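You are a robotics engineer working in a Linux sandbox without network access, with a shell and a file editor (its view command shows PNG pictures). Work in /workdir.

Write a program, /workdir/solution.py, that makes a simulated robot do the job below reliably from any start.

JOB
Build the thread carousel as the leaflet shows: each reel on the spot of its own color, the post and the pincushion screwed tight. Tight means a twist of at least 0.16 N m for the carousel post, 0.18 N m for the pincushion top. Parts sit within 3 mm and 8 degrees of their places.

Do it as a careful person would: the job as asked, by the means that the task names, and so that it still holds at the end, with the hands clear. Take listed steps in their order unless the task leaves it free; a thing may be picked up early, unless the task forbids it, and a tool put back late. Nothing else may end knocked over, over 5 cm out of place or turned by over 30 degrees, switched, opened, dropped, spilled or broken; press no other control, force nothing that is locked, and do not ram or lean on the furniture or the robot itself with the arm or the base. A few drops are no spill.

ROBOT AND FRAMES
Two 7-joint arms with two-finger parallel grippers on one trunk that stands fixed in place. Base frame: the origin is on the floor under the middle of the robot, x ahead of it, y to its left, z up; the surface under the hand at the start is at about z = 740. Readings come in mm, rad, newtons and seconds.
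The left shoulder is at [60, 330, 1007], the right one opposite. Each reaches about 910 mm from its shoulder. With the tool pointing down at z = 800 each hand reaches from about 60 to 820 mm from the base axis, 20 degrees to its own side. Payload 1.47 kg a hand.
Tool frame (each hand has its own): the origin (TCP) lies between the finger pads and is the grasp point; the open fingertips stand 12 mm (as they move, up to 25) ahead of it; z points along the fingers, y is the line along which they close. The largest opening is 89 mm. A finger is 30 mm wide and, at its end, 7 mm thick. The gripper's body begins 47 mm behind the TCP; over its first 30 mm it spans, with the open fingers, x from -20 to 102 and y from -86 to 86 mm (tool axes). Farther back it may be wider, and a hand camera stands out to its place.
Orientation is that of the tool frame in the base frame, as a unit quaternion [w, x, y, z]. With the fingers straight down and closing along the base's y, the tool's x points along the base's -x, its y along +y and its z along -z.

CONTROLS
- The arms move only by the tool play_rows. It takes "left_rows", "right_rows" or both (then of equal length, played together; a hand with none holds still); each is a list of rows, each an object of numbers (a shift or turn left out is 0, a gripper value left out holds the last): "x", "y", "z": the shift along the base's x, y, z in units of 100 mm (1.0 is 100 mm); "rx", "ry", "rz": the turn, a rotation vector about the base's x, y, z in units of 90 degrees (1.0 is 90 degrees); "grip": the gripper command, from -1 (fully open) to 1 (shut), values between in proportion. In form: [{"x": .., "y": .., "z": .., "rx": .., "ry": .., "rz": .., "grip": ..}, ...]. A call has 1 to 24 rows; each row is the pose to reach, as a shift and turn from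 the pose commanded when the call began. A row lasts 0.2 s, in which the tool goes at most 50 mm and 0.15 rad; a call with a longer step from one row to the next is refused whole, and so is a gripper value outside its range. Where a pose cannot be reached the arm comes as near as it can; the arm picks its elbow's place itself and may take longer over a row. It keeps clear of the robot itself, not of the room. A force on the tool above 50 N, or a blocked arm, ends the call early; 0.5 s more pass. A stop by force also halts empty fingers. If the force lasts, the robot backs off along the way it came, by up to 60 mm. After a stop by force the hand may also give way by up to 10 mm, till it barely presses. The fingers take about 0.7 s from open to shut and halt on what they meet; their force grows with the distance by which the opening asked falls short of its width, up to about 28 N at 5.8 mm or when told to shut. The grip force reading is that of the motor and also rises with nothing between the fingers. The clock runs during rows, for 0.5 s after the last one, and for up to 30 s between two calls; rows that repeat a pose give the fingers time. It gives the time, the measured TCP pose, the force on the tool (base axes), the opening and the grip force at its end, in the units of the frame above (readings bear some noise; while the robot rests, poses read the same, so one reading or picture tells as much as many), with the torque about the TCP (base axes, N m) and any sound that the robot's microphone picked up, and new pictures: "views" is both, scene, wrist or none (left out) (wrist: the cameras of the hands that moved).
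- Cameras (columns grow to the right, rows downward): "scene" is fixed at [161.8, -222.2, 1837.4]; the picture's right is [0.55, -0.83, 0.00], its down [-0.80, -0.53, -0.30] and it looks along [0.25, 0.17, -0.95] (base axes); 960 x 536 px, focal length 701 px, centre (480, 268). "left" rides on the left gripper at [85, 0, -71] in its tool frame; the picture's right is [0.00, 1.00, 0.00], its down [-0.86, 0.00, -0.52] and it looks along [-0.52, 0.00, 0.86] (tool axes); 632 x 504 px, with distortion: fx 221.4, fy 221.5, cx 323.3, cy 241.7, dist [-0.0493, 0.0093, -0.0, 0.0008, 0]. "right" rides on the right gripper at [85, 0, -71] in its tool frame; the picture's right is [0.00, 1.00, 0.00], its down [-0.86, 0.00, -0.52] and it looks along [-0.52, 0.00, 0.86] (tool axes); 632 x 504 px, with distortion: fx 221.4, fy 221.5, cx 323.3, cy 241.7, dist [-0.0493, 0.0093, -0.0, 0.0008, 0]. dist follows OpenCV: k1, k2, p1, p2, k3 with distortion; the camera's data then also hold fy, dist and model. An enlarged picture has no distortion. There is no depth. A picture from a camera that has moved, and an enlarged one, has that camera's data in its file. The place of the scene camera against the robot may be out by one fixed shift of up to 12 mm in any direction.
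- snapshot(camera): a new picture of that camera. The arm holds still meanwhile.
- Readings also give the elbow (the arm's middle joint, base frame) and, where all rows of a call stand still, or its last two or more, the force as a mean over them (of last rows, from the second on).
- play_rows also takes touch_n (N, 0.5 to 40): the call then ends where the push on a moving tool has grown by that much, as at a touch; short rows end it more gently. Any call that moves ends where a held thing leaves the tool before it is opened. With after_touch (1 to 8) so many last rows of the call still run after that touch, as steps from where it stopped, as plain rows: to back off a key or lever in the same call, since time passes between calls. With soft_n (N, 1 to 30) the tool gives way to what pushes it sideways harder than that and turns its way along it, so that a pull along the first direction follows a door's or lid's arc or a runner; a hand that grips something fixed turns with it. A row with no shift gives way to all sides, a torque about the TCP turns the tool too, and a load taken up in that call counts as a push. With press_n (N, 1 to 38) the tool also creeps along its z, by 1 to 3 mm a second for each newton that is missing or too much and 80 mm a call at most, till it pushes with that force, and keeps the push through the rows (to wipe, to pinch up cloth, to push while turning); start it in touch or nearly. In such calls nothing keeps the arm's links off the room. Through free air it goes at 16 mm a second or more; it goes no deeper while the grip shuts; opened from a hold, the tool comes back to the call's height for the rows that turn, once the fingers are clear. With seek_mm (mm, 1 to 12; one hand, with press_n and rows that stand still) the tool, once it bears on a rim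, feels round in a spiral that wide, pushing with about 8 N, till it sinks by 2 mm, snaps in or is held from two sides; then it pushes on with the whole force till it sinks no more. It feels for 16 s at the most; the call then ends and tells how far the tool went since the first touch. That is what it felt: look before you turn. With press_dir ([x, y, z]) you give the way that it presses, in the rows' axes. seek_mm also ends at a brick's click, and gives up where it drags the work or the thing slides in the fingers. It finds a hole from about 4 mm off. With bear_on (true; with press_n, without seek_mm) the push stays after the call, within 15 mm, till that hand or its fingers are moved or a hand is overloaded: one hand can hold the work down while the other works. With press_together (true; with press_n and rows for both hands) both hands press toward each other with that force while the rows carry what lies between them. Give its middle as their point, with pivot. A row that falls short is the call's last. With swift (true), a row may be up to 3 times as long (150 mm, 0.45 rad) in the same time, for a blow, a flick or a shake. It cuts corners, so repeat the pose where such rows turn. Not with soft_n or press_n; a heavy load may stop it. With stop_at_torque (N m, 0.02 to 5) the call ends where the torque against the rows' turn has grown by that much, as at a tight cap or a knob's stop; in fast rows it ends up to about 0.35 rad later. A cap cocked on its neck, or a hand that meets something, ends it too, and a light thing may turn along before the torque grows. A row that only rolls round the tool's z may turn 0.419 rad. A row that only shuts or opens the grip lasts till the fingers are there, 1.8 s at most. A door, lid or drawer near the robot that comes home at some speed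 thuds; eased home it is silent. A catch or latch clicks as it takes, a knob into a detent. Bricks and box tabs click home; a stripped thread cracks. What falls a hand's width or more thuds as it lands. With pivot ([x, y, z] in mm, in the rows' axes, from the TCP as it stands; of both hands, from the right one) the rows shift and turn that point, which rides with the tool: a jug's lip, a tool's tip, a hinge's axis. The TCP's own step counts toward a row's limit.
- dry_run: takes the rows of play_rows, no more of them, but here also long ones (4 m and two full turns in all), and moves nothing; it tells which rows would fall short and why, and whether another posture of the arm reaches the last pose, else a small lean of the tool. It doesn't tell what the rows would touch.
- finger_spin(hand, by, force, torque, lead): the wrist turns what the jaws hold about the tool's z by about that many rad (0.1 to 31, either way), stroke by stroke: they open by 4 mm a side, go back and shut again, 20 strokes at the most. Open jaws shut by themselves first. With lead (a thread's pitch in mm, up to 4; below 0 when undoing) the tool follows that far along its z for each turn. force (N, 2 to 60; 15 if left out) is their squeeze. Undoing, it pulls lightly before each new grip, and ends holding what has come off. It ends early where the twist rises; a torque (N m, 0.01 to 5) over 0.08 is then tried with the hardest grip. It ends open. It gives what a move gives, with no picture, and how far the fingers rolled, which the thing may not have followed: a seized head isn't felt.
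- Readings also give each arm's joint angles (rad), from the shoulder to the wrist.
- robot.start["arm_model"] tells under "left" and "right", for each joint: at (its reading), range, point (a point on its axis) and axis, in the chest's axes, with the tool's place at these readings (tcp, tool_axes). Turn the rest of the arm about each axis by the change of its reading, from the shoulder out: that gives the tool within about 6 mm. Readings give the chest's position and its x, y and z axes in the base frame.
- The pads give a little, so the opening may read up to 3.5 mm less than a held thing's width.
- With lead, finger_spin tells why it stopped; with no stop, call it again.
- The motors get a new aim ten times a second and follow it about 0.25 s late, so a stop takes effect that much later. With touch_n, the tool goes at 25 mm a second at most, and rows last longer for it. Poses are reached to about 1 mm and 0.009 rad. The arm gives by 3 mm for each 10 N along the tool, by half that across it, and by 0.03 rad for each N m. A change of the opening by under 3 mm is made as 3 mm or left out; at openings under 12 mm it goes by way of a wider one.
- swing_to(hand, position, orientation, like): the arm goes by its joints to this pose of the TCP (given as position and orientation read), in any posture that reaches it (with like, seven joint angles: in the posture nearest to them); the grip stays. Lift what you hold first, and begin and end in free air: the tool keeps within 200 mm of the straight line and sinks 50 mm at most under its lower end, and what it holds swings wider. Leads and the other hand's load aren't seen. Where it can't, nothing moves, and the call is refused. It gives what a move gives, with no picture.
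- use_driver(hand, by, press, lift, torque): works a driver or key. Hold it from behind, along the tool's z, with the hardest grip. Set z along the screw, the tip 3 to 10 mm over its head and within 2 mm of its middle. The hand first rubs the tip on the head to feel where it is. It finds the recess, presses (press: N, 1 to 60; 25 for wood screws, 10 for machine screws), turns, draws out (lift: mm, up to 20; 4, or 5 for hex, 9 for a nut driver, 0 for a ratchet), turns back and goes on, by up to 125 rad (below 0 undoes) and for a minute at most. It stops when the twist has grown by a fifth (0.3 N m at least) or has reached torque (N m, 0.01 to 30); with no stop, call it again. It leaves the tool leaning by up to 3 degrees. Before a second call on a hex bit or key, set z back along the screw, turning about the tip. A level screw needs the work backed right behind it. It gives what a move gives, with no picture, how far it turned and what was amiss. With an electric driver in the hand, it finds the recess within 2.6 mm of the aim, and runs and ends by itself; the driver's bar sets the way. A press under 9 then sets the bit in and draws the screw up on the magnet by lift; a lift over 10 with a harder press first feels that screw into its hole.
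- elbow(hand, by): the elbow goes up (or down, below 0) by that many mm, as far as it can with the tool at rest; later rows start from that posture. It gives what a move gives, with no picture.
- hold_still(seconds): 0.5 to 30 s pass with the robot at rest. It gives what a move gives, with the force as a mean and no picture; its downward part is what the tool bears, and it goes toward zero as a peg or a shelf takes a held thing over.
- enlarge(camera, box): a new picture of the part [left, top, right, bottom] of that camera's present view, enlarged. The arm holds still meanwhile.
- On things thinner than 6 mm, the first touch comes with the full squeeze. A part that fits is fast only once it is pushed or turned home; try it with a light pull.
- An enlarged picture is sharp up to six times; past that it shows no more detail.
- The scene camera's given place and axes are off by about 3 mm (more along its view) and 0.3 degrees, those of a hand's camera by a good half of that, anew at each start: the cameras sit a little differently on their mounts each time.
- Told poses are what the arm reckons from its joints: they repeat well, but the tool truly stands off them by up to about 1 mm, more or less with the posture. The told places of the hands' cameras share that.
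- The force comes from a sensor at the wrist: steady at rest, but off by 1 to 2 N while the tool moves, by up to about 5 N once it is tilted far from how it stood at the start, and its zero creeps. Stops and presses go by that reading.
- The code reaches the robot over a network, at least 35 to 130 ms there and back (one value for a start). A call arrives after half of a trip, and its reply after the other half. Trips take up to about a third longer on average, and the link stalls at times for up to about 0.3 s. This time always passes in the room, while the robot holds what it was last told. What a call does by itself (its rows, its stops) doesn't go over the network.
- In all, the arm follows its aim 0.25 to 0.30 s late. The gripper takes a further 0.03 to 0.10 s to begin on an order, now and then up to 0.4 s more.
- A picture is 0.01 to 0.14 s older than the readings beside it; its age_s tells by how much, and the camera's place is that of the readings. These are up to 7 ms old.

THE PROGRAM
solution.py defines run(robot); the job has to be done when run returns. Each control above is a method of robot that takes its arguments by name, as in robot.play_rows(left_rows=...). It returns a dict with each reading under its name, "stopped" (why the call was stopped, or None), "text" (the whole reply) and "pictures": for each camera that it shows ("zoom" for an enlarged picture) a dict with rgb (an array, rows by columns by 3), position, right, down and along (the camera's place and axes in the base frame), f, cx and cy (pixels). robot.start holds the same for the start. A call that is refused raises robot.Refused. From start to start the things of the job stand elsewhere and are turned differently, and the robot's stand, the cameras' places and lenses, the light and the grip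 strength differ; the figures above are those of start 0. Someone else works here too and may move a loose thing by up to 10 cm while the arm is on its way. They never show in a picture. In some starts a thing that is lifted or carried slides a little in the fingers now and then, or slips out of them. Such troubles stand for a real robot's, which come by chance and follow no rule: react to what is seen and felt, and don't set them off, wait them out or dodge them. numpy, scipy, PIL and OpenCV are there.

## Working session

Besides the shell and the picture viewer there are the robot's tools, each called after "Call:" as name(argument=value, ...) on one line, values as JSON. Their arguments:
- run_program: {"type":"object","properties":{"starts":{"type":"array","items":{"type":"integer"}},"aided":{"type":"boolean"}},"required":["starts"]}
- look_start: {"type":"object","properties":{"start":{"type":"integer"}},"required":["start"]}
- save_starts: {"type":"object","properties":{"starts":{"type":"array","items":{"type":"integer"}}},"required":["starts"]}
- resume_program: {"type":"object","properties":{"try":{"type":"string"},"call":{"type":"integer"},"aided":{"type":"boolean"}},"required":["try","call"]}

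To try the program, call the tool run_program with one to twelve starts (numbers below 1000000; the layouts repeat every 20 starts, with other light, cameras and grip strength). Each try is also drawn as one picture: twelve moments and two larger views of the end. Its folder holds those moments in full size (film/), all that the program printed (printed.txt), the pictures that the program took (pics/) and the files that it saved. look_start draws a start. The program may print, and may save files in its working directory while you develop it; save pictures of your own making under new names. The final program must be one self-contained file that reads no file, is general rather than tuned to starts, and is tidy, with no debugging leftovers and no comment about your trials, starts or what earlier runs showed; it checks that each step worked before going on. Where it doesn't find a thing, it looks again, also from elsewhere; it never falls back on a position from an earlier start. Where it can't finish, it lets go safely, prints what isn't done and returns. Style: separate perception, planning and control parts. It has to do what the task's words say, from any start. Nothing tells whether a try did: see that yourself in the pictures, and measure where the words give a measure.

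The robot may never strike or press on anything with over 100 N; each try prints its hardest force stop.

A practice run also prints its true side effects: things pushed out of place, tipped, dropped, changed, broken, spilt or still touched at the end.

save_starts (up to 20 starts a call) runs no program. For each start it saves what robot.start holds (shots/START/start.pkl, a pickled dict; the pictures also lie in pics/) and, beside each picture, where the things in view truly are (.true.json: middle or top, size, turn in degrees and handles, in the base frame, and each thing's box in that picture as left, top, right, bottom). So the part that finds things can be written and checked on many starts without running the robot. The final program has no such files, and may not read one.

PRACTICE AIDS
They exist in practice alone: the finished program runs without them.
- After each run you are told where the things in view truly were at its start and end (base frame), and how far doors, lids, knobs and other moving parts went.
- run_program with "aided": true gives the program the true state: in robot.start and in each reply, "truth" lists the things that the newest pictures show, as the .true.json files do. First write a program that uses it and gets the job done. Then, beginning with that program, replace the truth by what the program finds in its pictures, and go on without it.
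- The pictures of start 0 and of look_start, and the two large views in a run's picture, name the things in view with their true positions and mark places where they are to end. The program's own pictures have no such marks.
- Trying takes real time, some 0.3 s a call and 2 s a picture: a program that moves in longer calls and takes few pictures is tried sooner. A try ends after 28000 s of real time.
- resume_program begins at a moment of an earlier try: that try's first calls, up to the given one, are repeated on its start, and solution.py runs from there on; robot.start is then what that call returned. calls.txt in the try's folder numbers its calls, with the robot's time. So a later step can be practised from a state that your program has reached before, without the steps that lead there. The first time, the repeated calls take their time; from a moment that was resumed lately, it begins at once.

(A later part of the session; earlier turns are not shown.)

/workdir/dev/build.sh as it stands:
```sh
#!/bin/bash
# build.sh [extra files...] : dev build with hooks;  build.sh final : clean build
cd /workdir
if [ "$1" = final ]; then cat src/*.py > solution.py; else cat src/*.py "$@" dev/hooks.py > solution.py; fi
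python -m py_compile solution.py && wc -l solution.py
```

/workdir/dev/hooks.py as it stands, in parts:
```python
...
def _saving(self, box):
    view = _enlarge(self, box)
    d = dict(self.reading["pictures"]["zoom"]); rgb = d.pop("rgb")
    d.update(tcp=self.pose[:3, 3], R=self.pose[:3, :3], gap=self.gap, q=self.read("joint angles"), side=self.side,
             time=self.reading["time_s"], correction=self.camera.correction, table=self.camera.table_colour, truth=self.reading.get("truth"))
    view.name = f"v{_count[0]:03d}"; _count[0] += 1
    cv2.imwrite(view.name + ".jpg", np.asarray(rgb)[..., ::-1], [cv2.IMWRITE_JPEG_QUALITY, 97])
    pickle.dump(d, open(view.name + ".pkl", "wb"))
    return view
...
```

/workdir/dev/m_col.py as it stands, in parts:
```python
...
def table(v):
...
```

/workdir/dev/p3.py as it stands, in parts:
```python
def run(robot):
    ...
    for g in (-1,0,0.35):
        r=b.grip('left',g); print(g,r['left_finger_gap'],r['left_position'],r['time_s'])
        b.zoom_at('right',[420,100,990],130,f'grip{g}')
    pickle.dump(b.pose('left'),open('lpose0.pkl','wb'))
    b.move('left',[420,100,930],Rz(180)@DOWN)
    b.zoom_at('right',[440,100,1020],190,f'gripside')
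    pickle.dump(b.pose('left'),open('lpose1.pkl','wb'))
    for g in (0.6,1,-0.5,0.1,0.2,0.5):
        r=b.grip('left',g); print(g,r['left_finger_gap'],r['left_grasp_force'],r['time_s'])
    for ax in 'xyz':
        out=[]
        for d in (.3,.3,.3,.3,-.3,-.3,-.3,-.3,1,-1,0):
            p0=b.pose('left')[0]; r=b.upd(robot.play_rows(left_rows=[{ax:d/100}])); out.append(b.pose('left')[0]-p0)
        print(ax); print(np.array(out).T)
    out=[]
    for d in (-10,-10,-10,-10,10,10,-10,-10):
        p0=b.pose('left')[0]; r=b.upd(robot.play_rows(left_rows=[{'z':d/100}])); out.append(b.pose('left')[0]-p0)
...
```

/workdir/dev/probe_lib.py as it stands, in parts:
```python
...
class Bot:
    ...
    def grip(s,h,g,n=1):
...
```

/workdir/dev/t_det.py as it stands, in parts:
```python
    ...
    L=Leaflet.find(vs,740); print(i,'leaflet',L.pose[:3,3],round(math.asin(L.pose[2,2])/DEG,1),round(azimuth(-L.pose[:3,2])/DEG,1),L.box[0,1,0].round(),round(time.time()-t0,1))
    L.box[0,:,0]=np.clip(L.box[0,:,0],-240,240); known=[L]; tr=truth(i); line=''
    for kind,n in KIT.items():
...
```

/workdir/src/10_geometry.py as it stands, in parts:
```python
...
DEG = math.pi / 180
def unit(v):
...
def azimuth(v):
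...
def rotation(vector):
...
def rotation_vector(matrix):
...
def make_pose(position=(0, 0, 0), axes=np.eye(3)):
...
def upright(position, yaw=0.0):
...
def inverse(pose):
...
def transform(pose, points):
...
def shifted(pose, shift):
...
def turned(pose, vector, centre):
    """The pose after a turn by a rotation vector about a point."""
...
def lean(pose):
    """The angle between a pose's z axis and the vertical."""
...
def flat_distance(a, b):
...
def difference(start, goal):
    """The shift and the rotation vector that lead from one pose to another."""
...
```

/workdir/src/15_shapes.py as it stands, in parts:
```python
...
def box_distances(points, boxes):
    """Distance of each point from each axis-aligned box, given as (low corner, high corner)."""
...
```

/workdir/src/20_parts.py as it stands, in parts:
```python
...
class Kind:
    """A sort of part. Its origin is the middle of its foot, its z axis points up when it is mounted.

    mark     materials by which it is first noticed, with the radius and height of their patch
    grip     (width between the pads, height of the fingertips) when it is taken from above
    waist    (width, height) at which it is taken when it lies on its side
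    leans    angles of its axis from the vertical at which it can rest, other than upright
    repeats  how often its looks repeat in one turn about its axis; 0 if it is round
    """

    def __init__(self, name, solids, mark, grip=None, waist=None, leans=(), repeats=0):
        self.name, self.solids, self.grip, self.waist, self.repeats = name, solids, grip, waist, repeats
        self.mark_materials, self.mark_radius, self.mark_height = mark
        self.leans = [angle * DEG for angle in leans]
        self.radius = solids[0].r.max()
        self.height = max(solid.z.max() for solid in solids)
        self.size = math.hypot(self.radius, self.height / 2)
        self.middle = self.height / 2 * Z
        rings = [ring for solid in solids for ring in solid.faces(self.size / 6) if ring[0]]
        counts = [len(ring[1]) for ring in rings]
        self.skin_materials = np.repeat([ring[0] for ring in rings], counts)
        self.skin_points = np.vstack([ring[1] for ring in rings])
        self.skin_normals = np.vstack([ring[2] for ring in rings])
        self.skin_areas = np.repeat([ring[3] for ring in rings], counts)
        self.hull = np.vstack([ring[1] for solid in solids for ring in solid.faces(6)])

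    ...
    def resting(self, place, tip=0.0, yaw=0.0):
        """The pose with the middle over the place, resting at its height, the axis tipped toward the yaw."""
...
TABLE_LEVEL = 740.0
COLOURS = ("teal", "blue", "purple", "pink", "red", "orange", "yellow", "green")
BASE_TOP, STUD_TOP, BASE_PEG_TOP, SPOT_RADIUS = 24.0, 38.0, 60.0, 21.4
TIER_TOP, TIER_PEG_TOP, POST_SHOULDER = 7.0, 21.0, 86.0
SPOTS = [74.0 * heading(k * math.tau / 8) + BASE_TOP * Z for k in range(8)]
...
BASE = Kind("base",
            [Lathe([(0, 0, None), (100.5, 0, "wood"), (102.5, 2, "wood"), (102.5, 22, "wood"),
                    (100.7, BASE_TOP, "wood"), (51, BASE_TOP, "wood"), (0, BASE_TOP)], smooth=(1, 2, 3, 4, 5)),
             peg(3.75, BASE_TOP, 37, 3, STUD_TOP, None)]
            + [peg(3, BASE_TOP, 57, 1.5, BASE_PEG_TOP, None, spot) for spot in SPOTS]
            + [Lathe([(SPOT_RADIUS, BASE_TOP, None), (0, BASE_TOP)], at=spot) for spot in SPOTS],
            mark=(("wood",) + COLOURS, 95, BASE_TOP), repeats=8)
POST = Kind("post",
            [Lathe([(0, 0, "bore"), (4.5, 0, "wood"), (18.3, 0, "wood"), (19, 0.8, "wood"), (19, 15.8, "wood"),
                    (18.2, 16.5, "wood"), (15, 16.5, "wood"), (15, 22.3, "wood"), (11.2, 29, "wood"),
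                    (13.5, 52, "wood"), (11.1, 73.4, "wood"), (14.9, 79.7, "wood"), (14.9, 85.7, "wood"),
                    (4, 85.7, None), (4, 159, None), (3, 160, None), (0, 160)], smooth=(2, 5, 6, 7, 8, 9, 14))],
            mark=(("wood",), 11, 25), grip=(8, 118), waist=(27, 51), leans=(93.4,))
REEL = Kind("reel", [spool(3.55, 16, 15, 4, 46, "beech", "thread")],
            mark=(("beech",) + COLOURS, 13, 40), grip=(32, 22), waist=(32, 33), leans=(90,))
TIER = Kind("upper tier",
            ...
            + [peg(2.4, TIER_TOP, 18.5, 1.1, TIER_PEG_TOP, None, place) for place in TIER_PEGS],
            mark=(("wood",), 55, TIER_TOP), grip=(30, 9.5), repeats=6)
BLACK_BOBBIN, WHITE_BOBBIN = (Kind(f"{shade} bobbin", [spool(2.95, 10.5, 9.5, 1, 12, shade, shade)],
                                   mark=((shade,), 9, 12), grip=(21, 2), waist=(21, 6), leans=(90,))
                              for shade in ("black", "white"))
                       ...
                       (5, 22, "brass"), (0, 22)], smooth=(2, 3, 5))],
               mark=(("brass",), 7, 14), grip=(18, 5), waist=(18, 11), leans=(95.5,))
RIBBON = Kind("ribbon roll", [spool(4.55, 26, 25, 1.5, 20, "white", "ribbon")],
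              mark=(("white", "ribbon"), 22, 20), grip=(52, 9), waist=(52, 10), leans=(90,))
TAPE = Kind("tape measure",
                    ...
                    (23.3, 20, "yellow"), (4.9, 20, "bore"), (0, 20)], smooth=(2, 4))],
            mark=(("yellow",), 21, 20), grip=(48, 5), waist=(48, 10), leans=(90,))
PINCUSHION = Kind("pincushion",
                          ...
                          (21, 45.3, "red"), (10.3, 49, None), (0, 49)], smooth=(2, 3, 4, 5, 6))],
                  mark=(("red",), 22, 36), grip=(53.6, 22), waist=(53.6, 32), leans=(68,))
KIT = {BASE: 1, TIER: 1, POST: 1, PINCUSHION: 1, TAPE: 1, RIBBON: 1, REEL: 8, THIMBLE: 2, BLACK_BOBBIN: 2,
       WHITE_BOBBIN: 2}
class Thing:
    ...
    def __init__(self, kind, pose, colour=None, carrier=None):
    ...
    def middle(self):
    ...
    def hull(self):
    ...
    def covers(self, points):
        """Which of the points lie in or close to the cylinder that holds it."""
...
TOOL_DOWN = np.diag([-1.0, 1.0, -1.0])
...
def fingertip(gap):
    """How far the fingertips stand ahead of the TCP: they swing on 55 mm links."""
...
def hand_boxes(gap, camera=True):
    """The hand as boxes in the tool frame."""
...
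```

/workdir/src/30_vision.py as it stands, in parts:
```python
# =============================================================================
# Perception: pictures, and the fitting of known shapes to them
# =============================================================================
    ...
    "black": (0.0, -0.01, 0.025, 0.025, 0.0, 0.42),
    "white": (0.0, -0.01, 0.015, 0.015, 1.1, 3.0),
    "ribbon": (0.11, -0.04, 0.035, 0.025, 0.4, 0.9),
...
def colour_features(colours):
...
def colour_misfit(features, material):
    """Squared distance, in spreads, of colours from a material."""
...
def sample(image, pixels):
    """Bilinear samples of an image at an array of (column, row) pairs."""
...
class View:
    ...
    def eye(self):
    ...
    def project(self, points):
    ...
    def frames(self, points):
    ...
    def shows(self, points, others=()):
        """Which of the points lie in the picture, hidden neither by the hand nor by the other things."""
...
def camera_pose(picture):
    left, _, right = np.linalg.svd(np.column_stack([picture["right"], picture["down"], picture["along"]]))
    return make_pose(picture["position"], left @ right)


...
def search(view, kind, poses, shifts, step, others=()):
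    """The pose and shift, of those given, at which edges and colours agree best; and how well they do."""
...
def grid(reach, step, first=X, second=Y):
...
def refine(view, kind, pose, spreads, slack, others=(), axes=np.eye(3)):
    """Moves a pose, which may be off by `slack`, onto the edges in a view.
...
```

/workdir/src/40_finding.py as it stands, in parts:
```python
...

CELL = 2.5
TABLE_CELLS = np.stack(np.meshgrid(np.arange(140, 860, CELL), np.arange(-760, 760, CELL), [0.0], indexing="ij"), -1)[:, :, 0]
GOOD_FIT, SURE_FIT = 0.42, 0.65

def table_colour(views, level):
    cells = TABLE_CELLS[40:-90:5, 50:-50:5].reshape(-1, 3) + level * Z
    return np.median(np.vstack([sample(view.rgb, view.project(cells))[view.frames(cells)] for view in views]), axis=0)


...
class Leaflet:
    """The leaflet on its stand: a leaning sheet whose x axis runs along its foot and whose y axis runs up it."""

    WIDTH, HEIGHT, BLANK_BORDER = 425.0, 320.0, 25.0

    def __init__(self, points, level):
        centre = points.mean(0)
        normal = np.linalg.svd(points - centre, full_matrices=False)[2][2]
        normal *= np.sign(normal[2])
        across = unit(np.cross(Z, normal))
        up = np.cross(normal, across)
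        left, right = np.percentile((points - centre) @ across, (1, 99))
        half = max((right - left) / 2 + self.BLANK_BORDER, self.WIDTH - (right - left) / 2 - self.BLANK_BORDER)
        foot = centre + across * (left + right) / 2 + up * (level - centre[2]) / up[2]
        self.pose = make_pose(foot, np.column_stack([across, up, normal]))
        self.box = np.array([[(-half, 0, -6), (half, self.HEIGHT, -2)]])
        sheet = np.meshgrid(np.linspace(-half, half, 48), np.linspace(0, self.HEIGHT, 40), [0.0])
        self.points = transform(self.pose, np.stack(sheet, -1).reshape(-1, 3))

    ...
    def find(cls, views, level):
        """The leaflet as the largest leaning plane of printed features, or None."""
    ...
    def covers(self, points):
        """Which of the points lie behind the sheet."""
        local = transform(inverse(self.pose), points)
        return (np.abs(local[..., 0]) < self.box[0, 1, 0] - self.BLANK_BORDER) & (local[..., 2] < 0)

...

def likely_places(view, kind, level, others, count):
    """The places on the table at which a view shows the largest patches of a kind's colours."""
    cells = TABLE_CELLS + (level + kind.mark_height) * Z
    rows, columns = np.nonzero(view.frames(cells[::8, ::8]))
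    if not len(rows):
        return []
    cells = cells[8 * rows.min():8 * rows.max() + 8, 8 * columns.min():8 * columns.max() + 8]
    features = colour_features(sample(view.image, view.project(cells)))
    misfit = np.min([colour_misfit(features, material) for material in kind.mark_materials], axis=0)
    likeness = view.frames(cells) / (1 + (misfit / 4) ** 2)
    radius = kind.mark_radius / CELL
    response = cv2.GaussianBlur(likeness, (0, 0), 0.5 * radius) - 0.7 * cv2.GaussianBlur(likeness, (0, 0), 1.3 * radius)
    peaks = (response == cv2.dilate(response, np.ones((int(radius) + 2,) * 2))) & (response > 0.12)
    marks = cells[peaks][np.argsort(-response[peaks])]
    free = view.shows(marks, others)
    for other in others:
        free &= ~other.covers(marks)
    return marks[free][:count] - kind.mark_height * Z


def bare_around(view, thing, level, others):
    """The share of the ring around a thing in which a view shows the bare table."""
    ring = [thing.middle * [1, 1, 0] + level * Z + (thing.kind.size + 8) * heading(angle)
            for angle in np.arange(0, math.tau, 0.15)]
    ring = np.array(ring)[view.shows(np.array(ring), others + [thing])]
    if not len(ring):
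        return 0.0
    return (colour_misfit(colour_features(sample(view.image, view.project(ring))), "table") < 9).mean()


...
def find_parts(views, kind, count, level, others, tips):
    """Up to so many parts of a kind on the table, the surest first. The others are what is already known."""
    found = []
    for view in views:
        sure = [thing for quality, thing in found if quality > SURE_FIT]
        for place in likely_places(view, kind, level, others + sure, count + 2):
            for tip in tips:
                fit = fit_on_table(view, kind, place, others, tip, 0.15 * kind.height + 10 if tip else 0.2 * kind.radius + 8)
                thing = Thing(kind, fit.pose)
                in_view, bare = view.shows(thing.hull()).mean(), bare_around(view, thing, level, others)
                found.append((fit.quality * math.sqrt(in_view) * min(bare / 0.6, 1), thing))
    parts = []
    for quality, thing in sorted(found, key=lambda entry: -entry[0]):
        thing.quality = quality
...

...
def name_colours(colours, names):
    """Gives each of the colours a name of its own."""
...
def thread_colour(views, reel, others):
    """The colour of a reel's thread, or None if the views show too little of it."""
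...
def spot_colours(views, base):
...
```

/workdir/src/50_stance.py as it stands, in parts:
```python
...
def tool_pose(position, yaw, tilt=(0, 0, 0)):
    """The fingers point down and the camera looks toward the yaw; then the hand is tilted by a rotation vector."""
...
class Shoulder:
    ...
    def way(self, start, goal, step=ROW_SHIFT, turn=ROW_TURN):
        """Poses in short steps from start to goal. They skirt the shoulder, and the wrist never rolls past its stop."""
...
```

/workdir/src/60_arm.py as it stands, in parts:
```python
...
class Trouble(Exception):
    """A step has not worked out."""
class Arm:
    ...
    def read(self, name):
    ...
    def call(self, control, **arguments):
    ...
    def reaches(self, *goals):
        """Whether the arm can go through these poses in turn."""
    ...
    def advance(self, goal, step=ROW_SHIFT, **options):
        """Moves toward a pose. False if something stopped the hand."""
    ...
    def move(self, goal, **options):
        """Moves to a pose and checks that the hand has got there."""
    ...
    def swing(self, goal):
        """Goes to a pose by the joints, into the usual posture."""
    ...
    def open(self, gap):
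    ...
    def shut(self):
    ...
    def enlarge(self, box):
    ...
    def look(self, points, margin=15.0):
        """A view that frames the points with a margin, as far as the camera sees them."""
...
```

View /workdir/tmp/m.png

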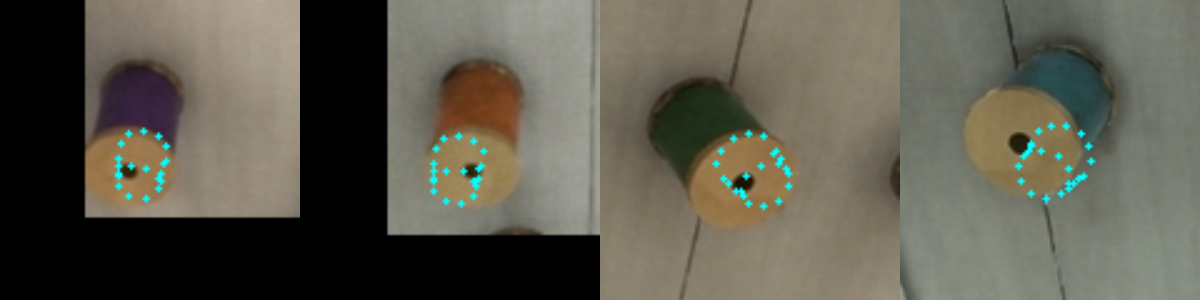

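```bash
cd /workdir && python - <<'EOF'
import re
s=open('src/20_parts.py').read()
s=s.replace('''    mark     materials by which it is first noticed, with the radius and height of their patch''','''    marks    patches by which it is first noticed: (materials, radius, height)''')
s=s.replace('def __init__(self, name, solids, mark,','def __init__(self, name, solids, marks,')
s=s.replace('''        self.name, self.solids, self.grip, self.waist, self.repeats = name, solids, grip, waist, repeats
        self.mark_materials, self.mark_radius, self.mark_height = mark
''','''        self.name, self.solids, self.marks = name, solids, marks
        self.grip, self.waist, self.repeats = grip, waist, repeats
''')
s=s.replace('mark=(("wood",) + COLOURS, 95, BASE_TOP)','marks=[(("wood",) + COLOURS, 95, BASE_TOP)]')
s=s.replace('mark=(("wood",), 11, 25)','marks=[(("wood",), 16, 25)]')
s=s.replace('mark=(("beech",) + COLOURS, 13, 40)','marks=[(("beech",), 14, 46), (COLOURS, 12, 25)]')
s=s.replace('mark=(("wood",), 55, TIER_TOP)','marks=[(("wood",), 55, TIER_TOP)]')
s=s.replace('mark=((shade,), 9, 12)','marks=[((shade,), 9, 12), (("bore",), 3, 12)]')
s=s.replace('mark=(("brass",), 7, 14)','marks=[(("brass",), 7, 14)]')
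s=s.replace('mark=(("white", "ribbon"), 22, 20)','marks=[(("bore",), 4.5, 20), (("ribbon",), 10, 20)]')
s=s.replace('mark=(("yellow",), 21, 20)','marks=[(("yellow",), 21, 20)]')
s=s.replace('mark=(("red",), 22, 36)','marks=[(("red",), 22, 36)]')
open('src/20_parts.py','w').write(s)
s=open('src/30_vision.py').read()
s=s.replace('"white": (0.0, -0.01, 0.015, 0.015, 1.1, 3.0)','"white": (-0.007, -0.012, 0.015, 0.015, 1.05, 3.0)')
open('src/30_vision.py','w').write(s)
s=open('src/40_finding.py').read()
a=s.index('def likely_places'); b=s.index('def bare_around')
s=s[:a]+'''def likely_places(view, mark, level, others, count):
    """The places on the table above which a view shows the clearest patches of a mark."""
    materials, radius, height = mark
    coarse = TABLE_CELLS[view.frames(TABLE_CELLS + (level + height) * Z)]
    if not len(coarse):
        return []
    step = radius / 3
    ticks = [np.arange(low - CELL, high + CELL, step) for low, high in zip(coarse.min(0)[:2], coarse.max(0)[:2])]
    cells = np.stack(np.meshgrid(*ticks, [level + height], indexing="ij"), -1)[:, :, 0]
    features = colour_features(sample(view.image, view.project(cells)))
    misfit = np.min([colour_misfit(features, material) for material in materials], axis=0)
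    likeness = 1 / (1 + (misfit / 4) ** 2)
    if materials != ("bore",):
        likeness *= view.frames(cells)
    response = cv2.GaussianBlur(likeness, (0, 0), 1.5) - cv2.GaussianBlur(likeness, (0, 0), 4.0)
    peaks = (response == cv2.dilate(response, np.ones((5, 5)))) & (response > 0.1)
    patches = cells[peaks][np.argsort(-response[peaks])]
    free = view.shows(patches, others)
    for other in others:
        free &= ~other.covers(patches)
    return list(patches[free][:count] - height * Z)


'''+s[b:]
s=s.replace('''CELL = 2.5
TABLE_CELLS = np.stack(np.meshgrid(np.arange(140, 860, CELL), np.arange(-760, 760, CELL), [0.0], indexing="ij"), -1)[:, :, 0]
''','''CELL = 15.0
TABLE_CELLS = np.array([(x, y, 0) for x in np.arange(165, 850, CELL) for y in np.arange(-720, 721, CELL)])
''')
s=s.replace('''    cells = TABLE_CELLS[40:-90:5, 50:-50:5].reshape(-1, 3) + level * Z
''','''    cells = TABLE_CELLS[(np.abs(TABLE_CELLS[:, :2] - (430, 0)) < (180, 620)).all(1)] + level * Z
''')
s=s.replace('''        for place in likely_places(view, kind, level, others + sure, count + 2):
''','''        for place in sum((likely_places(view, mark, level, others + sure, count + 1) for mark in kind.marks), []):
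''')
s=s.replace('''view.shows(thing.hull()).mean(), bare''','''view.shows(thing.hull(), others).mean(), bare''')
s=s.replace('''        half = max((right - left) / 2 + self.BLANK_BORDER, self.WIDTH - (right - left) / 2 - self.BLANK_BORDER)
''','''        seen = (right - left) / 2 + self.BLANK_BORDER
        half = max(seen, self.WIDTH - seen)
''')
s=s.replace('[[(-half, 0, -6), (half, self.HEIGHT, -2)]]','[[(-seen, 0, -6), (seen, self.HEIGHT, -2)]]')
s=s.replace('< self.box[0, 1, 0] - self.BLANK_BORDER)','< self.box[0, 1, 0])').replace('425.0, 320.0, 25.0','425.0, 320.0, 15.0')
open('src/40_finding.py','w').write(s)
s=open('dev/t_det.py').read()
s=s.replace("L.box[0,:,0]=np.clip(L.box[0,:,0],-240,240); ","")
open('dev/t_det.py','w').write(s)
EOF
(python dev/t_det.py 3 8 5 11 12 > tmp/a.txt &  python dev/t_det.py 13 14 15 16 17 > tmp/b.txt; wait); cat tmp/a.txt tmp/b.txt | grep base | sed 's/upper t//; s/ [0-9]s|/|/g'
```

```text
base 0.68/0.00| 0.82/0.00 e1|post 0.45/0.21|pincush 0.62/0.21|tape me 0.61/0.17|ribbon  0.73/0.29 e1|reel 0.65/0.27 e4|thimble 0.95/0.37 e2|black b 0.79/0.30 e2|white b 0.69/0.33 e2|
base 0.66/0.00| 0.82/0.16 e2|post 0.55/0.25|pincush 0.71/0.20|tape me 0.79/0.18|ribbon  0.84/0.28 e2|reel 0.65/0.25 e3|thimble 0.71/0.36 e1|black b 0.86/0.26 e3|white b 0.68/0.29 e4|
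base 0.70/0.00| 0.84/0.00 e2|post 0.58/0.17|pincush 0.61/0.00|tape me 0.72/0.24|ribbon  0.83/0.15 e2|reel 0.66/0.21 e2|thimble 0.67/0.36 e1|black b 0.69/0.32 e3|white b 0.65/0.31 e3|
base 0.64/0.00| 0.79/0.00 e1|post 0.47/0.34|pincush 0.61/0.22|tape me 0.76/0.22|ribbon  0.77/0.24 e2|reel 0.68/0.30 e2|thimble 0.67/0.41 e2 @[175. 460.]|black b 0.86/0.39 e3|white b 0.71/0.30 e2|
base 0.67/0.00| 0.65/0.00 e2|post 0.57/0.20 10s|pincush 0.49/0.16|tape me 0.74/0.22|ribbon  0.74/0.21 e1|reel 0.60/0.17 e4|thimble 0.73/0.45 e0 @[ 470. -658.]|black b 0.87/0.34 e3|white b 0.70/0.34 e3|
base 0.63/0.00| 0.75/0.00 e1|post 0.55/0.00|pincush 0.74/0.00|tape me 0.75/0.19|ribbon  0.77/0.17 e1|reel 0.65/0.22 e3|thimble 0.69/0.45 e1 @[ 512. -656.]|black b 0.87/0.38 e4|white b 0.73/0.42 e4 @[739. 251.]|
base 0.67/0.00| 0.78/0.00 e2|post 0.43/0.00 10s|pincush 0.65/0.15|tape me 0.71/0.18|ribbon  0.67/0.15 e0|reel 0.62/0.20 e3|thimble 0.69/0.39 e3|black b 0.69/0.32 e3|white b 0.69/0.31 e3|
base 0.65/0.00| 0.72/0.00 e3|post 0.66/0.00 10s|pincush 0.70/0.00|tape me 0.66/0.25|ribbon  0.80/0.30 e1|reel 0.64/0.22 e3|thimble 0.54/0.47 e5 @[779. 220.]|black b 0.77/0.38 e4|white b 0.65/0.37 e3|
base 0.64/0.00| 0.75/0.00 e3|post 0.69/0.00|pincush 0.63/0.00|tape me 0.82/0.22|ribbon  0.78/0.26 e3|reel 0.62/0.21 e2|thimble 0.67/0.45 e2 @[802. 204.]|black b 0.77/0.43 e3 @[ 185. -428.]|white b 0.78/0.39 e2|
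base 0.67/0.00| 0.79/0.17 e1|post 0.53/0.36|pincush 0.65/0.19|tape me 0.71/0.21|ribbon  0.82/0.21 e1|reel 0.65/0.27 e3|thimble 0.66/0.40 e3 @[ 236. -165.]|black b 0.84/0.42 e2 @[194. 445.]|white b 0.75/0.34 e3|
```

```bash
cd /workdir && sed -i 's/GOOD_FIT, SURE_FIT = 0.42, 0.65/GOOD_FIT, SURE_FIT = 0.35, 0.6/' src/40_finding.py && cat > src/45_bench.py <<'EOF'


# =============================================================================
# Perception: what is known of the table and of everything on it
# =============================================================================

def calibrate(views, base_pose, level):
    """How a camera truly sits, from its views of the base: (correction, base pose, rms misfit in mm)."""
    landmarks = np.array(SPOTS + [spot + (BASE_PEG_TOP - BASE_TOP) * Z for spot in SPOTS])
    sightings = []
    for view in views:
        pose, _ = search(view, BASE, [base_pose], grid(10, 2), 2)
        fit = refine(view, BASE, pose, (8, 8, 8, 0.02, 0.02, 0.05), 4)
        fit = refine(view, BASE, fit.pose, (8, 8, 8, 0.02, 0.02, 0.05), 1)
        sightings.append(transform(inverse(view.pose) @ fit.pose, landmarks))

    def unpack(values):
        return (make_pose(values[:3], rotation(values[3:6])),
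                make_pose([*(base_pose[:2, 3] + values[6:8]), level + values[8]], rotation(values[9:]) @ base_pose[:3, :3]))

    def misfits(values):
        correction, pose = unpack(values)
        expected = [transform(inverse(view.told @ correction) @ pose, landmarks) for view in views]
        return np.ravel([(unit(a) - unit(b)) * np.linalg.norm(a, axis=1)[:, None] for a, b in zip(expected, sightings)])

    spreads = np.array([3, 3, 3, 0.006, 0.006, 0.006, 50, 50, 0.4, 0.002, 0.002, 0.2])
    values = least_squares(lambda values: np.concatenate([misfits(values) / 0.6, values / spreads]), np.zeros(12),
                           x_scale=spreads).x
    return *unpack(values), math.sqrt(3 * np.mean(misfits(values) ** 2))


class Bench:
    def __init__(self):
        self.level, self.leaflet, self.things, self.spot_colours = TABLE_LEVEL, None, [], None

    def first(self, kind):
        return next((thing for thing in self.things if thing.kind is kind), None)

    def others(self, *excepted):
        """The leaflet and all parts but the given ones."""
        return [other for other in [self.leaflet] + self.things if other and other not in excepted]

    def obstacles(self, *excepted):
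        return np.vstack([other.hull() for other in self.others(*excepted)] + [np.zeros((0, 3))])

    def missing(self):
        return [kind for kind, count in KIT.items() if sum(thing.kind is kind for thing in self.things) < count]

    def take_stock(self, views):
        """Adds the parts that the views show and that are not known yet."""
        self.leaflet = self.leaflet or Leaflet.find(views, self.level)
        for kind in self.missing():
            count = KIT[kind] - sum(thing.kind is kind for thing in self.things)
            tips = kind.leans if kind is POST else [0.0]
            self.things += find_parts(views, kind, count, self.level, self.others(), tips)
        if self.first(BASE) and not self.spot_colours:
            self.spot_colours = spot_colours(views, self.first(BASE))
        self.name_reels(views)

    def name_reels(self, views):
        reels = [thing for thing in self.things if thing.kind is REEL]
        free = [colour for colour in COLOURS if all(reel.colour != colour for reel in reels)]
        seen = {reel: thread_colour(views, reel, self.others(reel)) for reel in reels if not reel.colour}
        seen = {reel: colour for reel, colour in seen.items() if colour}
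        for reel, name in zip(seen, name_colours(seen.values(), free) if seen else ()):
            reel.colour = name

    def refit(self, view, thing, spreads, reach, axes=np.eye(3), turns=((0, 0, 0),), plane=(X, Y)):
        """Fits a known thing to a view anew, from up to `reach` off its pose."""
        others, step = self.others(thing), max(0.5, reach / 8)
        poses = [turned(thing.pose, np.array(vector, float), thing.middle) for vector in turns]
        pose, _ = search(view, thing.kind, poses, grid(reach, step, *plane), step, others)
        return refine(view, thing.kind, pose, spreads, 1.5 * step, others, axes)
EOF
cat > src/55_plan.py <<'EOF'


# =============================================================================
# Planning: grasps, and poses that keep the hand clear of the things around it
# =============================================================================

HOVER, RELEASE_PLAY, TRAVEL_MARGIN, CEILING = 22.0, 8.0, 16.0, 1080.0
CORNERS = np.array([(x, y, z) for x in (0, 1) for y in (0, 1) for z in (0, 1)])


def clearance(points, tool, boxes):
    """The least distance between points of the room and boxes that ride with the tool, up to 50 mm."""
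    local = transform(inverse(tool), points)
    near = local[((local > boxes[:, 0].min(0) - 50) & (local < boxes[:, 1].max(0) + 50)).all(1)]
    return box_distances(near, boxes).min(initial=50.0)


def lowest(tool, boxes):
    """The height of the lowest corner of boxes that ride with the tool."""
    return transform(tool, boxes[:, :1] + CORNERS * (boxes[:, 1:] - boxes[:, :1]))[..., 2].min()


def load_box(load):
    """The box, in the tool frame, that holds a thing in the hand."""
    points = transform(load.local, load.kind.hull)
    return np.array([[points.min(0), points.max(0)]])


def top_grasp(thing, yaw, tilt=0.0):
    """The tool pose that takes a standing part from above, the hand tilted about its closing line."""
    width, height = thing.kind.grip
    axes = rotation(yaw * Z) @ rotation(tilt * Y) @ TOOL_DOWN
    tips = transform(thing.pose, height * Z) + 15 * abs(math.sin(tilt)) * Z
    return make_pose(tips - fingertip(width) * axes[:, 2], axes)


def side_grasp(thing, level, tilt, reverse):
    """The tool pose that takes a lying part by its waist, the hand leaning over its top end by the tilt."""
    width, height = thing.kind.waist
    along = azimuth(thing.pose[:3, 2])
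    axes = rotation(along * Z) @ rotation(tilt * Y) @ rotation(reverse * math.pi * Z) @ TOOL_DOWN
    tool = make_pose(transform(thing.pose, height * Z) - (fingertip(width) - 12) * axes[:, 2], axes)
    sunk = level + 1.5 - lowest(tool, hand_boxes(width)[:2])
    return shifted(tool, -axes[:, 2] * max(sunk, 0) / math.cos(tilt))


class Planner:
    """Chooses among poses for one arm."""

    def __init__(self, bench, shoulder):
        self.bench, self.shoulder = bench, shoulder

    def strain(self, tool):
        """A cost for poses near the ends of the arm's ranges; infinite beyond them."""
        roll, radius = abs(self.shoulder.roll(tool)), self.shoulder.radius(tool)
        if roll > 2.75 or not 200 < radius < 790:
            return math.inf
        return 12 * max(roll - 2.2, 0) + 0.15 * max(235 - radius, radius - 700, 0)

    def merit(self, tool, gap, points, now, plenty=10.0):
        """How good a pose is to come down to from above with the given opening."""
        strain, boxes = self.strain(tool), hand_boxes(gap)
        if strain == math.inf or lowest(tool, boxes[2:]) < self.bench.level + 5:
            return -math.inf
        room = min(clearance(points, shifted(tool, rise * Z), boxes) for rise in (0, 30))
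        if room < 1.5:
            return -math.inf
        return min(room, plenty) - strain - 0.4 * abs(self.shoulder.roll(tool) - self.shoulder.roll(now))

    def near(self, place, *excepted):
        points = self.bench.obstacles(*excepted)
        return points[np.linalg.norm(points[:, :2] - place[:2], axis=1) < 260]

    def grasps(self, thing, now):
        """Ways to take a standing part, the best first, as (yaw, tilt, opening)."""
        points, options = self.near(thing.middle, thing), []
        for tilt in np.array([0, 14, -14, 26, -26]) * DEG:
            for play in (22, 12):
                gap = max(thing.kind.grip[0] + play, 36 if thing.kind is POST else 0)
                for yaw in np.arange(0, math.tau, 12 * DEG):
                    merit = self.merit(top_grasp(thing, yaw, tilt), gap, points, now)
                    options.append((merit + 0.3 * play - 14 * abs(tilt), (yaw, tilt, gap)))
                if max(merit for merit, _ in options) > 14:
                    return best_first(options)
        return best_first(options)

    def placings(self, load, poses, gap, now):
        """The poses for a part in the hand, those first that leave the hand most room."""
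        points = self.near(poses[0][:3, 3], load)
        return best_first((self.merit(pose @ inverse(load.local), gap + RELEASE_PLAY, points, now, 14), pose)
                          for pose in poses)

    def hover(self, tool, gap, least, *excepted):
        """The lowest pose above a tool pose, by at least so much, at which the hand is well clear."""
        points, boxes = self.near(tool[:3, 3], *excepted), hand_boxes(gap)
        for rise in np.arange(least, least + 60, 10):
            if clearance(points, shifted(tool, rise * Z), boxes) > 8:
                break
        return shifted(tool, rise * Z)

    def route(self, start, goal, gap, load):
        """The corners of the lowest way from start to goal that is clear of everything."""
        points, boxes = self.bench.obstacles(load), hand_boxes(gap)
        if load:
            boxes = np.vstack([boxes, load_box(load)])
        for height in np.arange(min(start[2, 3], goal[2, 3]), CEILING, 15):
            first, last = (shifted(pose, max(height - pose[2, 3], 0) * Z) for pose in (start, goal))
            if all(lowest(pose, boxes) > self.bench.level + TRAVEL_MARGIN and clearance(points, pose, boxes) > TRAVEL_MARGIN
                   for pose in [first] + self.shoulder.way(first, last, 20, 0.2)):
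                return [first, last, goal]
        raise Trouble("there is no clear way for the hand")


def best_first(options):
    return [option for merit, option in sorted(options, key=lambda entry: -entry[0]) if merit > -math.inf]
EOF
cat > src/70_skills.py <<'EOF'


# =============================================================================
# Control: looking, taking and placing
# =============================================================================

SURVEY_HEIGHT = 260.0
SURVEY_STATIONS = ((440, 480), (480, 290), (480, 180), (480, 70), (480, -40))
SURVEY_BOXES = ((50, 35, 360, 282), (286, 35, 596, 282))
CALIBRATION_STANCES = ((-2.1, 0, 0), (-1.2, 16, 0), (-0.3, 0, 18), (0.8, -12, 0), (1.9, 0, -18))
ON_TABLE = (3, 3, 0.3, 0.002, 0.002, 0.1)


class Hand:
    """One arm at work on the bench."""

    def __init__(self, robot, side, bench):
        self.arm, self.bench = Arm(robot, side), bench
        self.planner = Planner(bench, self.arm.shoulder)
        self.sign, self.load, self.parked = self.arm.shoulder.sign, None, False

    def station(self, x, y):
        return tool_pose([x, self.sign * y, self.bench.level + SURVEY_HEIGHT], self.sign * 90 * DEG)

    def wake(self):
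        self.arm.swing(self.station(340, 480))
        self.parked = True

    def park(self):
        if not self.parked:
            self.travel(self.station(340, 480))
            self.parked = True

    def travel(self, goal):
        self.parked = False
        for corner in self.planner.route(self.arm.aim, goal, self.arm.gap, self.load):
            shift, vector = difference(self.arm.aim, corner)
            if np.linalg.norm(shift) > 0.5 or np.linalg.norm(vector) > 0.005:
                self.arm.move(corner)
                self.check_load()

    def check_load(self):
        if self.load and self.arm.gap < self.held_width - 4:
            raise Trouble(f"the {self.load} has slipped out of the {self.arm.side} hand")

    def survey(self):
        """Views of this arm's side of the table."""
        views = []
        for x, y in SURVEY_STATIONS:
            self.travel(self.station(x, y))
            views += [self.arm.enlarge(box) for box in SURVEY_BOXES]
        self.arm.camera.table_colour = table_colour(views, self.bench.level)
        return views

    def viewpoint(self, point, distance, roll, tilt=(0, 0, 0)):
        """The tool pose at which the camera looks at a point from a distance, with about that roll of the wrist."""
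        yaw = azimuth(point - self.arm.shoulder.position) + self.sign * (roll + math.pi)
        camera = tool_pose(point, yaw, tilt) @ self.arm.mount
        return tool_pose(2 * point - camera[:3, 3] - distance * camera[:3, 2], yaw, tilt)

    def calibrate(self):
        base, views = self.bench.first(BASE), []
        for roll, about_x, about_y in CALIBRATION_STANCES:
            self.travel(self.viewpoint(base.middle, 255, roll, np.array([about_x, about_y, 0]) * DEG))
            views.append(self.arm.look(base.hull()))
        correction, pose, misfit = calibrate(views, base.pose, self.bench.level)
        log("calibrated", self.arm.side, correction[:3, 3], rotation_vector(correction[:3, :3]) / DEG, pose[:3, 3], misfit)
        if misfit > 0.8:
            raise Trouble(f"the {self.arm.side} camera's views of the base disagree")
        self.arm.camera.correction, base.pose = correction, pose

    def find_again(self, thing):
        """Looks closely at a part on the table and corrects its pose."""
        view = self.arm.look(thing.hull(), 22)
        tip = 0.0 if thing.standing else thing.kind.leans[0]
        place = thing.middle * [1, 1, 0] + self.bench.level * Z
        yaw = azimuth(thing.pose[:3, 2] if tip else thing.pose[:3, 0])
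        before, thing.pose = thing.pose, thing.kind.resting(place, tip, yaw)
        turns = np.outer(np.arange(-4, 5) * 2 * DEG if tip or thing.kind.repeats else [0], Z)
        fit = self.bench.refit(view, thing, ON_TABLE, 10, turns=turns)
        log("found", thing, view.name, fit.pose[:3, 3], fit.pose[:3, 3] - before[:3, 3], f"{fit.edges:.2f} {fit.colours:.2f}")
        if fit.quality < GOOD_FIT:
            raise Trouble(f"the {thing} is not where it was")
        thing.pose = fit.pose

    def take(self, thing, grasp, gap, width):
        """Takes a part with the tool pose that `grasp` gives for it."""
        rise = thing.hull()[:, 2].max() + HOVER - lowest(grasp(), hand_boxes(gap))
        self.arm.open(gap)
        self.travel(self.planner.hover(grasp(), gap, rise))
        self.find_again(thing)
        self.arm.move(shifted(grasp(), (rise - HOVER + 6) * Z))
        if not self.arm.advance(grasp(), touch_n=5):
            raise Trouble(f"the fingers met something on their way to the {thing}")
        self.arm.shut()
        log("grip", thing, self.arm.gap, self.arm.read("grasp_force"), self.arm.read("ft_force"))
        if not width - 5 < self.arm.gap < width + 3:
            raise Trouble(f"the fingers have missed the {thing}")
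        local = inverse(self.arm.pose) @ thing.pose
        thing.carrier, thing.local = self.arm, shifted(local, -transform(local, thing.kind.middle)[1] * Y)
        self.load, self.held_width = thing, self.arm.gap

    def pick(self, thing):
        for yaw, tilt, gap in self.planner.grasps(thing, self.arm.aim)[:6]:
            if self.arm.reaches(shifted(top_grasp(thing, yaw, tilt), 100 * Z), top_grasp(thing, yaw, tilt)):
                log("pick", thing, self.arm.side, round(yaw / DEG), round(tilt / DEG), gap)
                return self.take(thing, lambda: top_grasp(thing, yaw, tilt), gap, thing.kind.grip[0])
        raise Trouble(f"the {self.arm.side} hand can't get at the {thing}")

    def weigh_up_load(self):
        """Looks at how the part lies in the fingers."""
        load, axes = self.load, self.arm.pose[:3, :3]
        view = self.arm.look(load.hull(), 12)
        fit = self.bench.refit(view, load, (3, 1.0, 3, 0.02, 0.15, 0.05), 6, axes,
                               np.outer(np.arange(-3, 4) * 4 * DEG, axes[:, 1]), (axes[:, 0], axes[:, 2]))
        firm = refine(view, load.kind, load.pose, (2, 1.0, 0.15, 0.004, 0.004, 0.05), 1.5, self.bench.others(load), axes)
        for name, f in (("loose", fit), ("firm", firm)):
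            shift, vector = difference(load.pose, f.pose)
            log("held", name, load, view.name, shift @ axes, vector @ axes / DEG, f"{f.edges:.2f} {f.colours:.2f}")
        load.pose = (firm if firm.edges > fit.edges - 0.04 else fit).pose

    def let_go(self, pose, carrier=None):
        load, self.load = self.load, None
        self.arm.open(self.arm.gap + RELEASE_PLAY + 2)
        load.carrier = carrier
        load.pose = pose
        rise = load.hull()[:, 2].max() + HOVER - lowest(self.arm.aim, hand_boxes(self.arm.gap))
        self.arm.move(shifted(self.arm.aim, max(rise, HOVER) * Z))


def log(*words):
    print(*words)
EOF
cat > dev/p7.py <<'EOF'

def state(a,label): print(label, a.reading['time_s'], a.read('position'), 'F',a.read('ft_force'),'T',a.read('torque'),'gap',a.gap,a.read('grasp_force'),a.stopped, 'q7',a.read('joint angles')[6], round(a.shoulder.roll(a.pose),2))
def begin(robot):
    bench=Bench(); hands=[Hand(robot,s,bench) for s in ('left','right')]
    for h in hands: h.wake()
    views=[]
    for h in hands: views+=h.survey(); h.park()
    t=time.time(); bench.take_stock(views); print('stock',time.time()-t,bench.missing(),bench.leaflet.pose[:3,3],bench.leaflet.box[0,1,0],bench.spot_colours)
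    print([(str(t),t.middle[:2].round().tolist(),round(float(t.quality),2)) for t in bench.things])
    for h in hands: h.calibrate(); h.park()
    return bench,hands
def run(robot):
    bench,hands=begin(robot)
    base=bench.first(BASE); post=bench.first(POST); h=hands[0 if post.middle[1]>0 else 1]; a=h.arm
    pts=h.planner.near(post.middle,post)
    opts=best_first((h.planner.merit(side_grasp(post,bench.level,t*DEG,r),50,pts,a.aim),(t*DEG,r)) for t,r in ((45,0),(45,1),(32,0),(32,1)))
    print(opts,[a.reaches(side_grasp(post,bench.level,*o)) for o in opts])
    o=opts[0]
    h.take(post,lambda: side_grasp(post,bench.level,*o),50,27); state(a,'took')
    a.move(shifted(a.aim,40*Z)); state(a,'lifted'); h.weigh_up_load()
    ob=bench.obstacles(post)[::5]
    cells=[c+740*Z for c in TABLE_CELLS if 300<c[0]<600 and 150<c[1]*h.sign<500]
    spot=max(cells,key=lambda c:min(np.linalg.norm(ob[:,:2]-c[:2],axis=1).min(),90)-.01*flat_distance(c,post.middle))
    poses=h.planner.placings(post,[upright(spot,y) for y in np.arange(0,math.tau,.3)],27,a.aim)
    for p in poses:
        if a.reaches(shifted(p@inverse(post.local),100*Z),p@inverse(post.local)): break
        print('no reach')
    print('spot',spot,len(poses))
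    h.travel(shifted(p@inverse(post.local),25*Z)); state(a,'over spot'); h.weigh_up_load()
    a.move(shifted(p@inverse(post.local),8*Z))
    a.advance(shifted(p@inverse(post.local),-2*Z),step=2,touch_n=3); state(a,'down'); print(post.pose[:3,3],lean(post.pose)/DEG)
    h.let_go(upright([*post.pose[:2,3],740])); state(a,'free')
    h.pick(post); state(a,'picked')
    seat=base.pose@upright(BASE_TOP*Z)
    poses=h.planner.placings(post,[seat@upright([0,0,0],y) for y in np.arange(0,math.tau,.2)],8,a.aim)
    p=inverse(base.pose)@poses[0]
    tool=lambda up: shifted(base.pose@p@inverse(post.local),up*Z)
    h.travel(tool(14+28)); h.weigh_up_load()
    v=a.look(base.hull()); fit=bench.refit(v,base,ON_TABLE,4); print('base',v.name,fit.pose[:3,3]-base.pose[:3,3],fit.edges); base.pose=fit.pose
    a.move(tool(18)); state(a,'pre')
    a.advance(tool(0),step=2,touch_n=4); state(a,'touch'); print((inverse(base.pose)@post.pose)[:3,3])
    a.look(post.hull()[post.hull()[:,2]<820])
    r=a.call('finger_spin',hand=a.side,by=6.0,force=20,torque=0.25,lead=1.25); state(a,'spin'); print(r['text'][:200].replace('\n','|'),'...',r['text'][-500:].replace('\n','|'),[k for k in r if not k.startswith(('left_','right_'))])
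    a.look(post.hull()[post.hull()[:,2]<820])
    r=a.call('finger_spin',hand=a.side,by=31.0,force=20,torque=0.25,lead=1.25); state(a,'spin'); print({k:v for k,v in r.items() if not k.startswith(('left_','right_','text','pictures','truth','chest'))})
    a.look(post.hull()[post.hull()[:,2]<820]); a.look(base.hull())
EOF
dev/build.sh dev/p7.py
```

```text
1325 solution.py
```

Call:
run_program(starts=[0,1], aided=true)

```text
start 0: the program ran to its end; ended at 111 s after 67 calls; force stops 0; side effects: car post is still touched; picture: runs/009_start0/film.png
truly, at the start (base frame, mm): quilting thread reel middle [309.0, 149.0, 763.0], turned 75.0 degrees; quilting thread reel middle [318.0, 232.0, 763.0], turned -160.0 degrees; quilting thread reel middle [597.0, -3.0, 763.0], turned -96.0 degrees; quilting thread reel middle [490.0, 245.0, 763.0], turned -105.0 degrees; quilting thread reel middle [595.0, 115.0, 763.0], turned 108.0 degrees; quilting thread reel middle [419.0, 112.0, 763.0], turned 150.0 degrees; quilting thread reel middle [255.0, 326.0, 763.0], turned 91.0 degrees; quilting thread reel middle [392.0, 205.0, 763.0], turned -23.0 degrees; upper tier middle [458.0, -273.0, 751.0], turned -88.0 degrees; brass thimble middle [321.0, 86.0, 751.0], turned -130.0 degrees; wound bobbin middle [275.0, -348.0, 746.0], turned 22.0 degrees; wound bobbin middle [360.0, -287.0, 746.0], turned -101.0 degrees; brass thimble middle [511.0, 134.0, 751.0], turned 144.0 degrees; wound bobbin middle [279.0, -245.0, 746.0], turned 97.0 degrees; wound bobbin middle [586.0, -244.0, 746.0], turned -73.0 degrees; ribbon roll middle [414.0, -524.0, 750.0], turned 158.0 degrees
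truly, at the end (base frame, mm): quilting thread reel middle [309.0, 149.0, 763.0], turned 75.0 degrees; quilting thread reel middle [318.0, 232.0, 763.0], turned -160.0 degrees; quilting thread reel middle [597.0, -3.0, 763.0], turned -96.0 degrees; quilting thread reel middle [490.0, 245.0, 763.0], turned -105.0 degrees; quilting thread reel middle [595.0, 115.0, 763.0], turned 108.0 degrees; quilting thread reel middle [419.0, 112.0, 763.0], turned 150.0 degrees; quilting thread reel middle [255.0, 326.0, 763.0], turned 91.0 degrees; quilting thread reel middle [392.0, 205.0, 763.0], turned -23.0 degrees; upper tier middle [458.0, -273.0, 751.0], turned -88.0 degrees; brass thimble middle [321.0, 86.0, 751.0], turned -130.0 degrees; wound bobbin middle [275.0, -348.0, 746.0], turned 22.0 degrees; wound bobbin middle [360.0, -287.0, 746.0], turned -101.0 degrees; brass thimble middle [511.0, 134.0, 751.0], turned 144.0 degrees; wound bobbin middle [279.0, -245.0, 746.0], turned 97.0 degrees; wound bobbin middle [586.0, -244.0, 746.0], turned -73.0 degrees; ribbon roll middle [414.0, -524.0, 750.0], turned 158.0 degrees

start 1: the program ran to its end; ended at 222 s after 96 calls; force stops 0; side effects: none; picture: runs/009_start1/film.png
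truly, at the start (base frame, mm): quilting thread reel middle [476.0, 185.0, 763.0], turned -138.0 degrees; quilting thread reel middle [323.0, 186.0, 763.0], turned -102.0 degrees; quilting thread reel middle [252.0, 298.0, 763.0], turned 42.0 degrees; quilting thread reel middle [384.0, 218.0, 763.0], turned 149.0 degrees; quilting thread reel middle [262.0, 213.0, 763.0], turned 123.0 degrees; quilting thread reel middle [341.0, 304.0, 763.0], turned 173.0 degrees; quilting thread reel middle [454.0, 325.0, 763.0], turned 139.0 degrees; quilting thread reel middle [582.0, 92.0, 763.0], turned 118.0 degrees; upper tier middle [440.0, -227.0, 751.0], turned 116.0 degrees; brass thimble middle [556.0, -237.0, 751.0], turned 132.0 degrees; wound bobbin middle [503.0, -465.0, 746.0], turned -143.0 degrees; wound bobbin middle [299.0, -197.0, 746.0], turned 107.0 degrees; brass thimble middle [594.0, -121.0, 751.0], turned 27.0 degrees; wound bobbin middle [543.0, -343.0, 746.0], turned 166.0 degrees; wound bobbin middle [406.0, -351.0, 746.0], turned 153.0 degrees; ribbon roll middle [251.0, -330.0, 750.0], turned -111.0 degrees
truly, at the end (base frame, mm): quilting thread reel middle [476.0, 185.0, 763.0], turned -138.0 degrees; quilting thread reel middle [323.0, 186.0, 763.0], turned -102.0 degrees; quilting thread reel middle [252.0, 298.0, 763.0], turned 42.0 degrees; quilting thread reel middle [384.0, 218.0, 763.0], turned 149.0 degrees; quilting thread reel middle [262.0, 213.0, 763.0], turned 123.0 degrees; quilting thread reel middle [341.0, 304.0, 763.0], turned 173.0 degrees; quilting thread reel middle [454.0, 325.0, 763.0], turned 139.0 degrees; quilting thread reel middle [582.0, 92.0, 763.0], turned 118.0 degrees; upper tier middle [440.0, -227.0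, 751.0], turned 116.0 degrees; brass thimble middle [556.0, -237.0, 751.0], turned 132.0 degrees; wound bobbin middle [503.0, -465.0, 746.0], turned -143.0 degrees; wound bobbin middle [299.0, -197.0, 746.0], turned 107.0 degrees; brass thimble middle [594.0, -121.0, 751.0], turned 27.0 degrees; wound bobbin middle [543.0, -343.0, 746.0], turned 166.0 degrees; wound bobbin middle [406.0, -351.0, 746.0], turned 153.0 degrees; ribbon roll middle [251.0, -330.0, 750.0], turned -111.0 degrees
```

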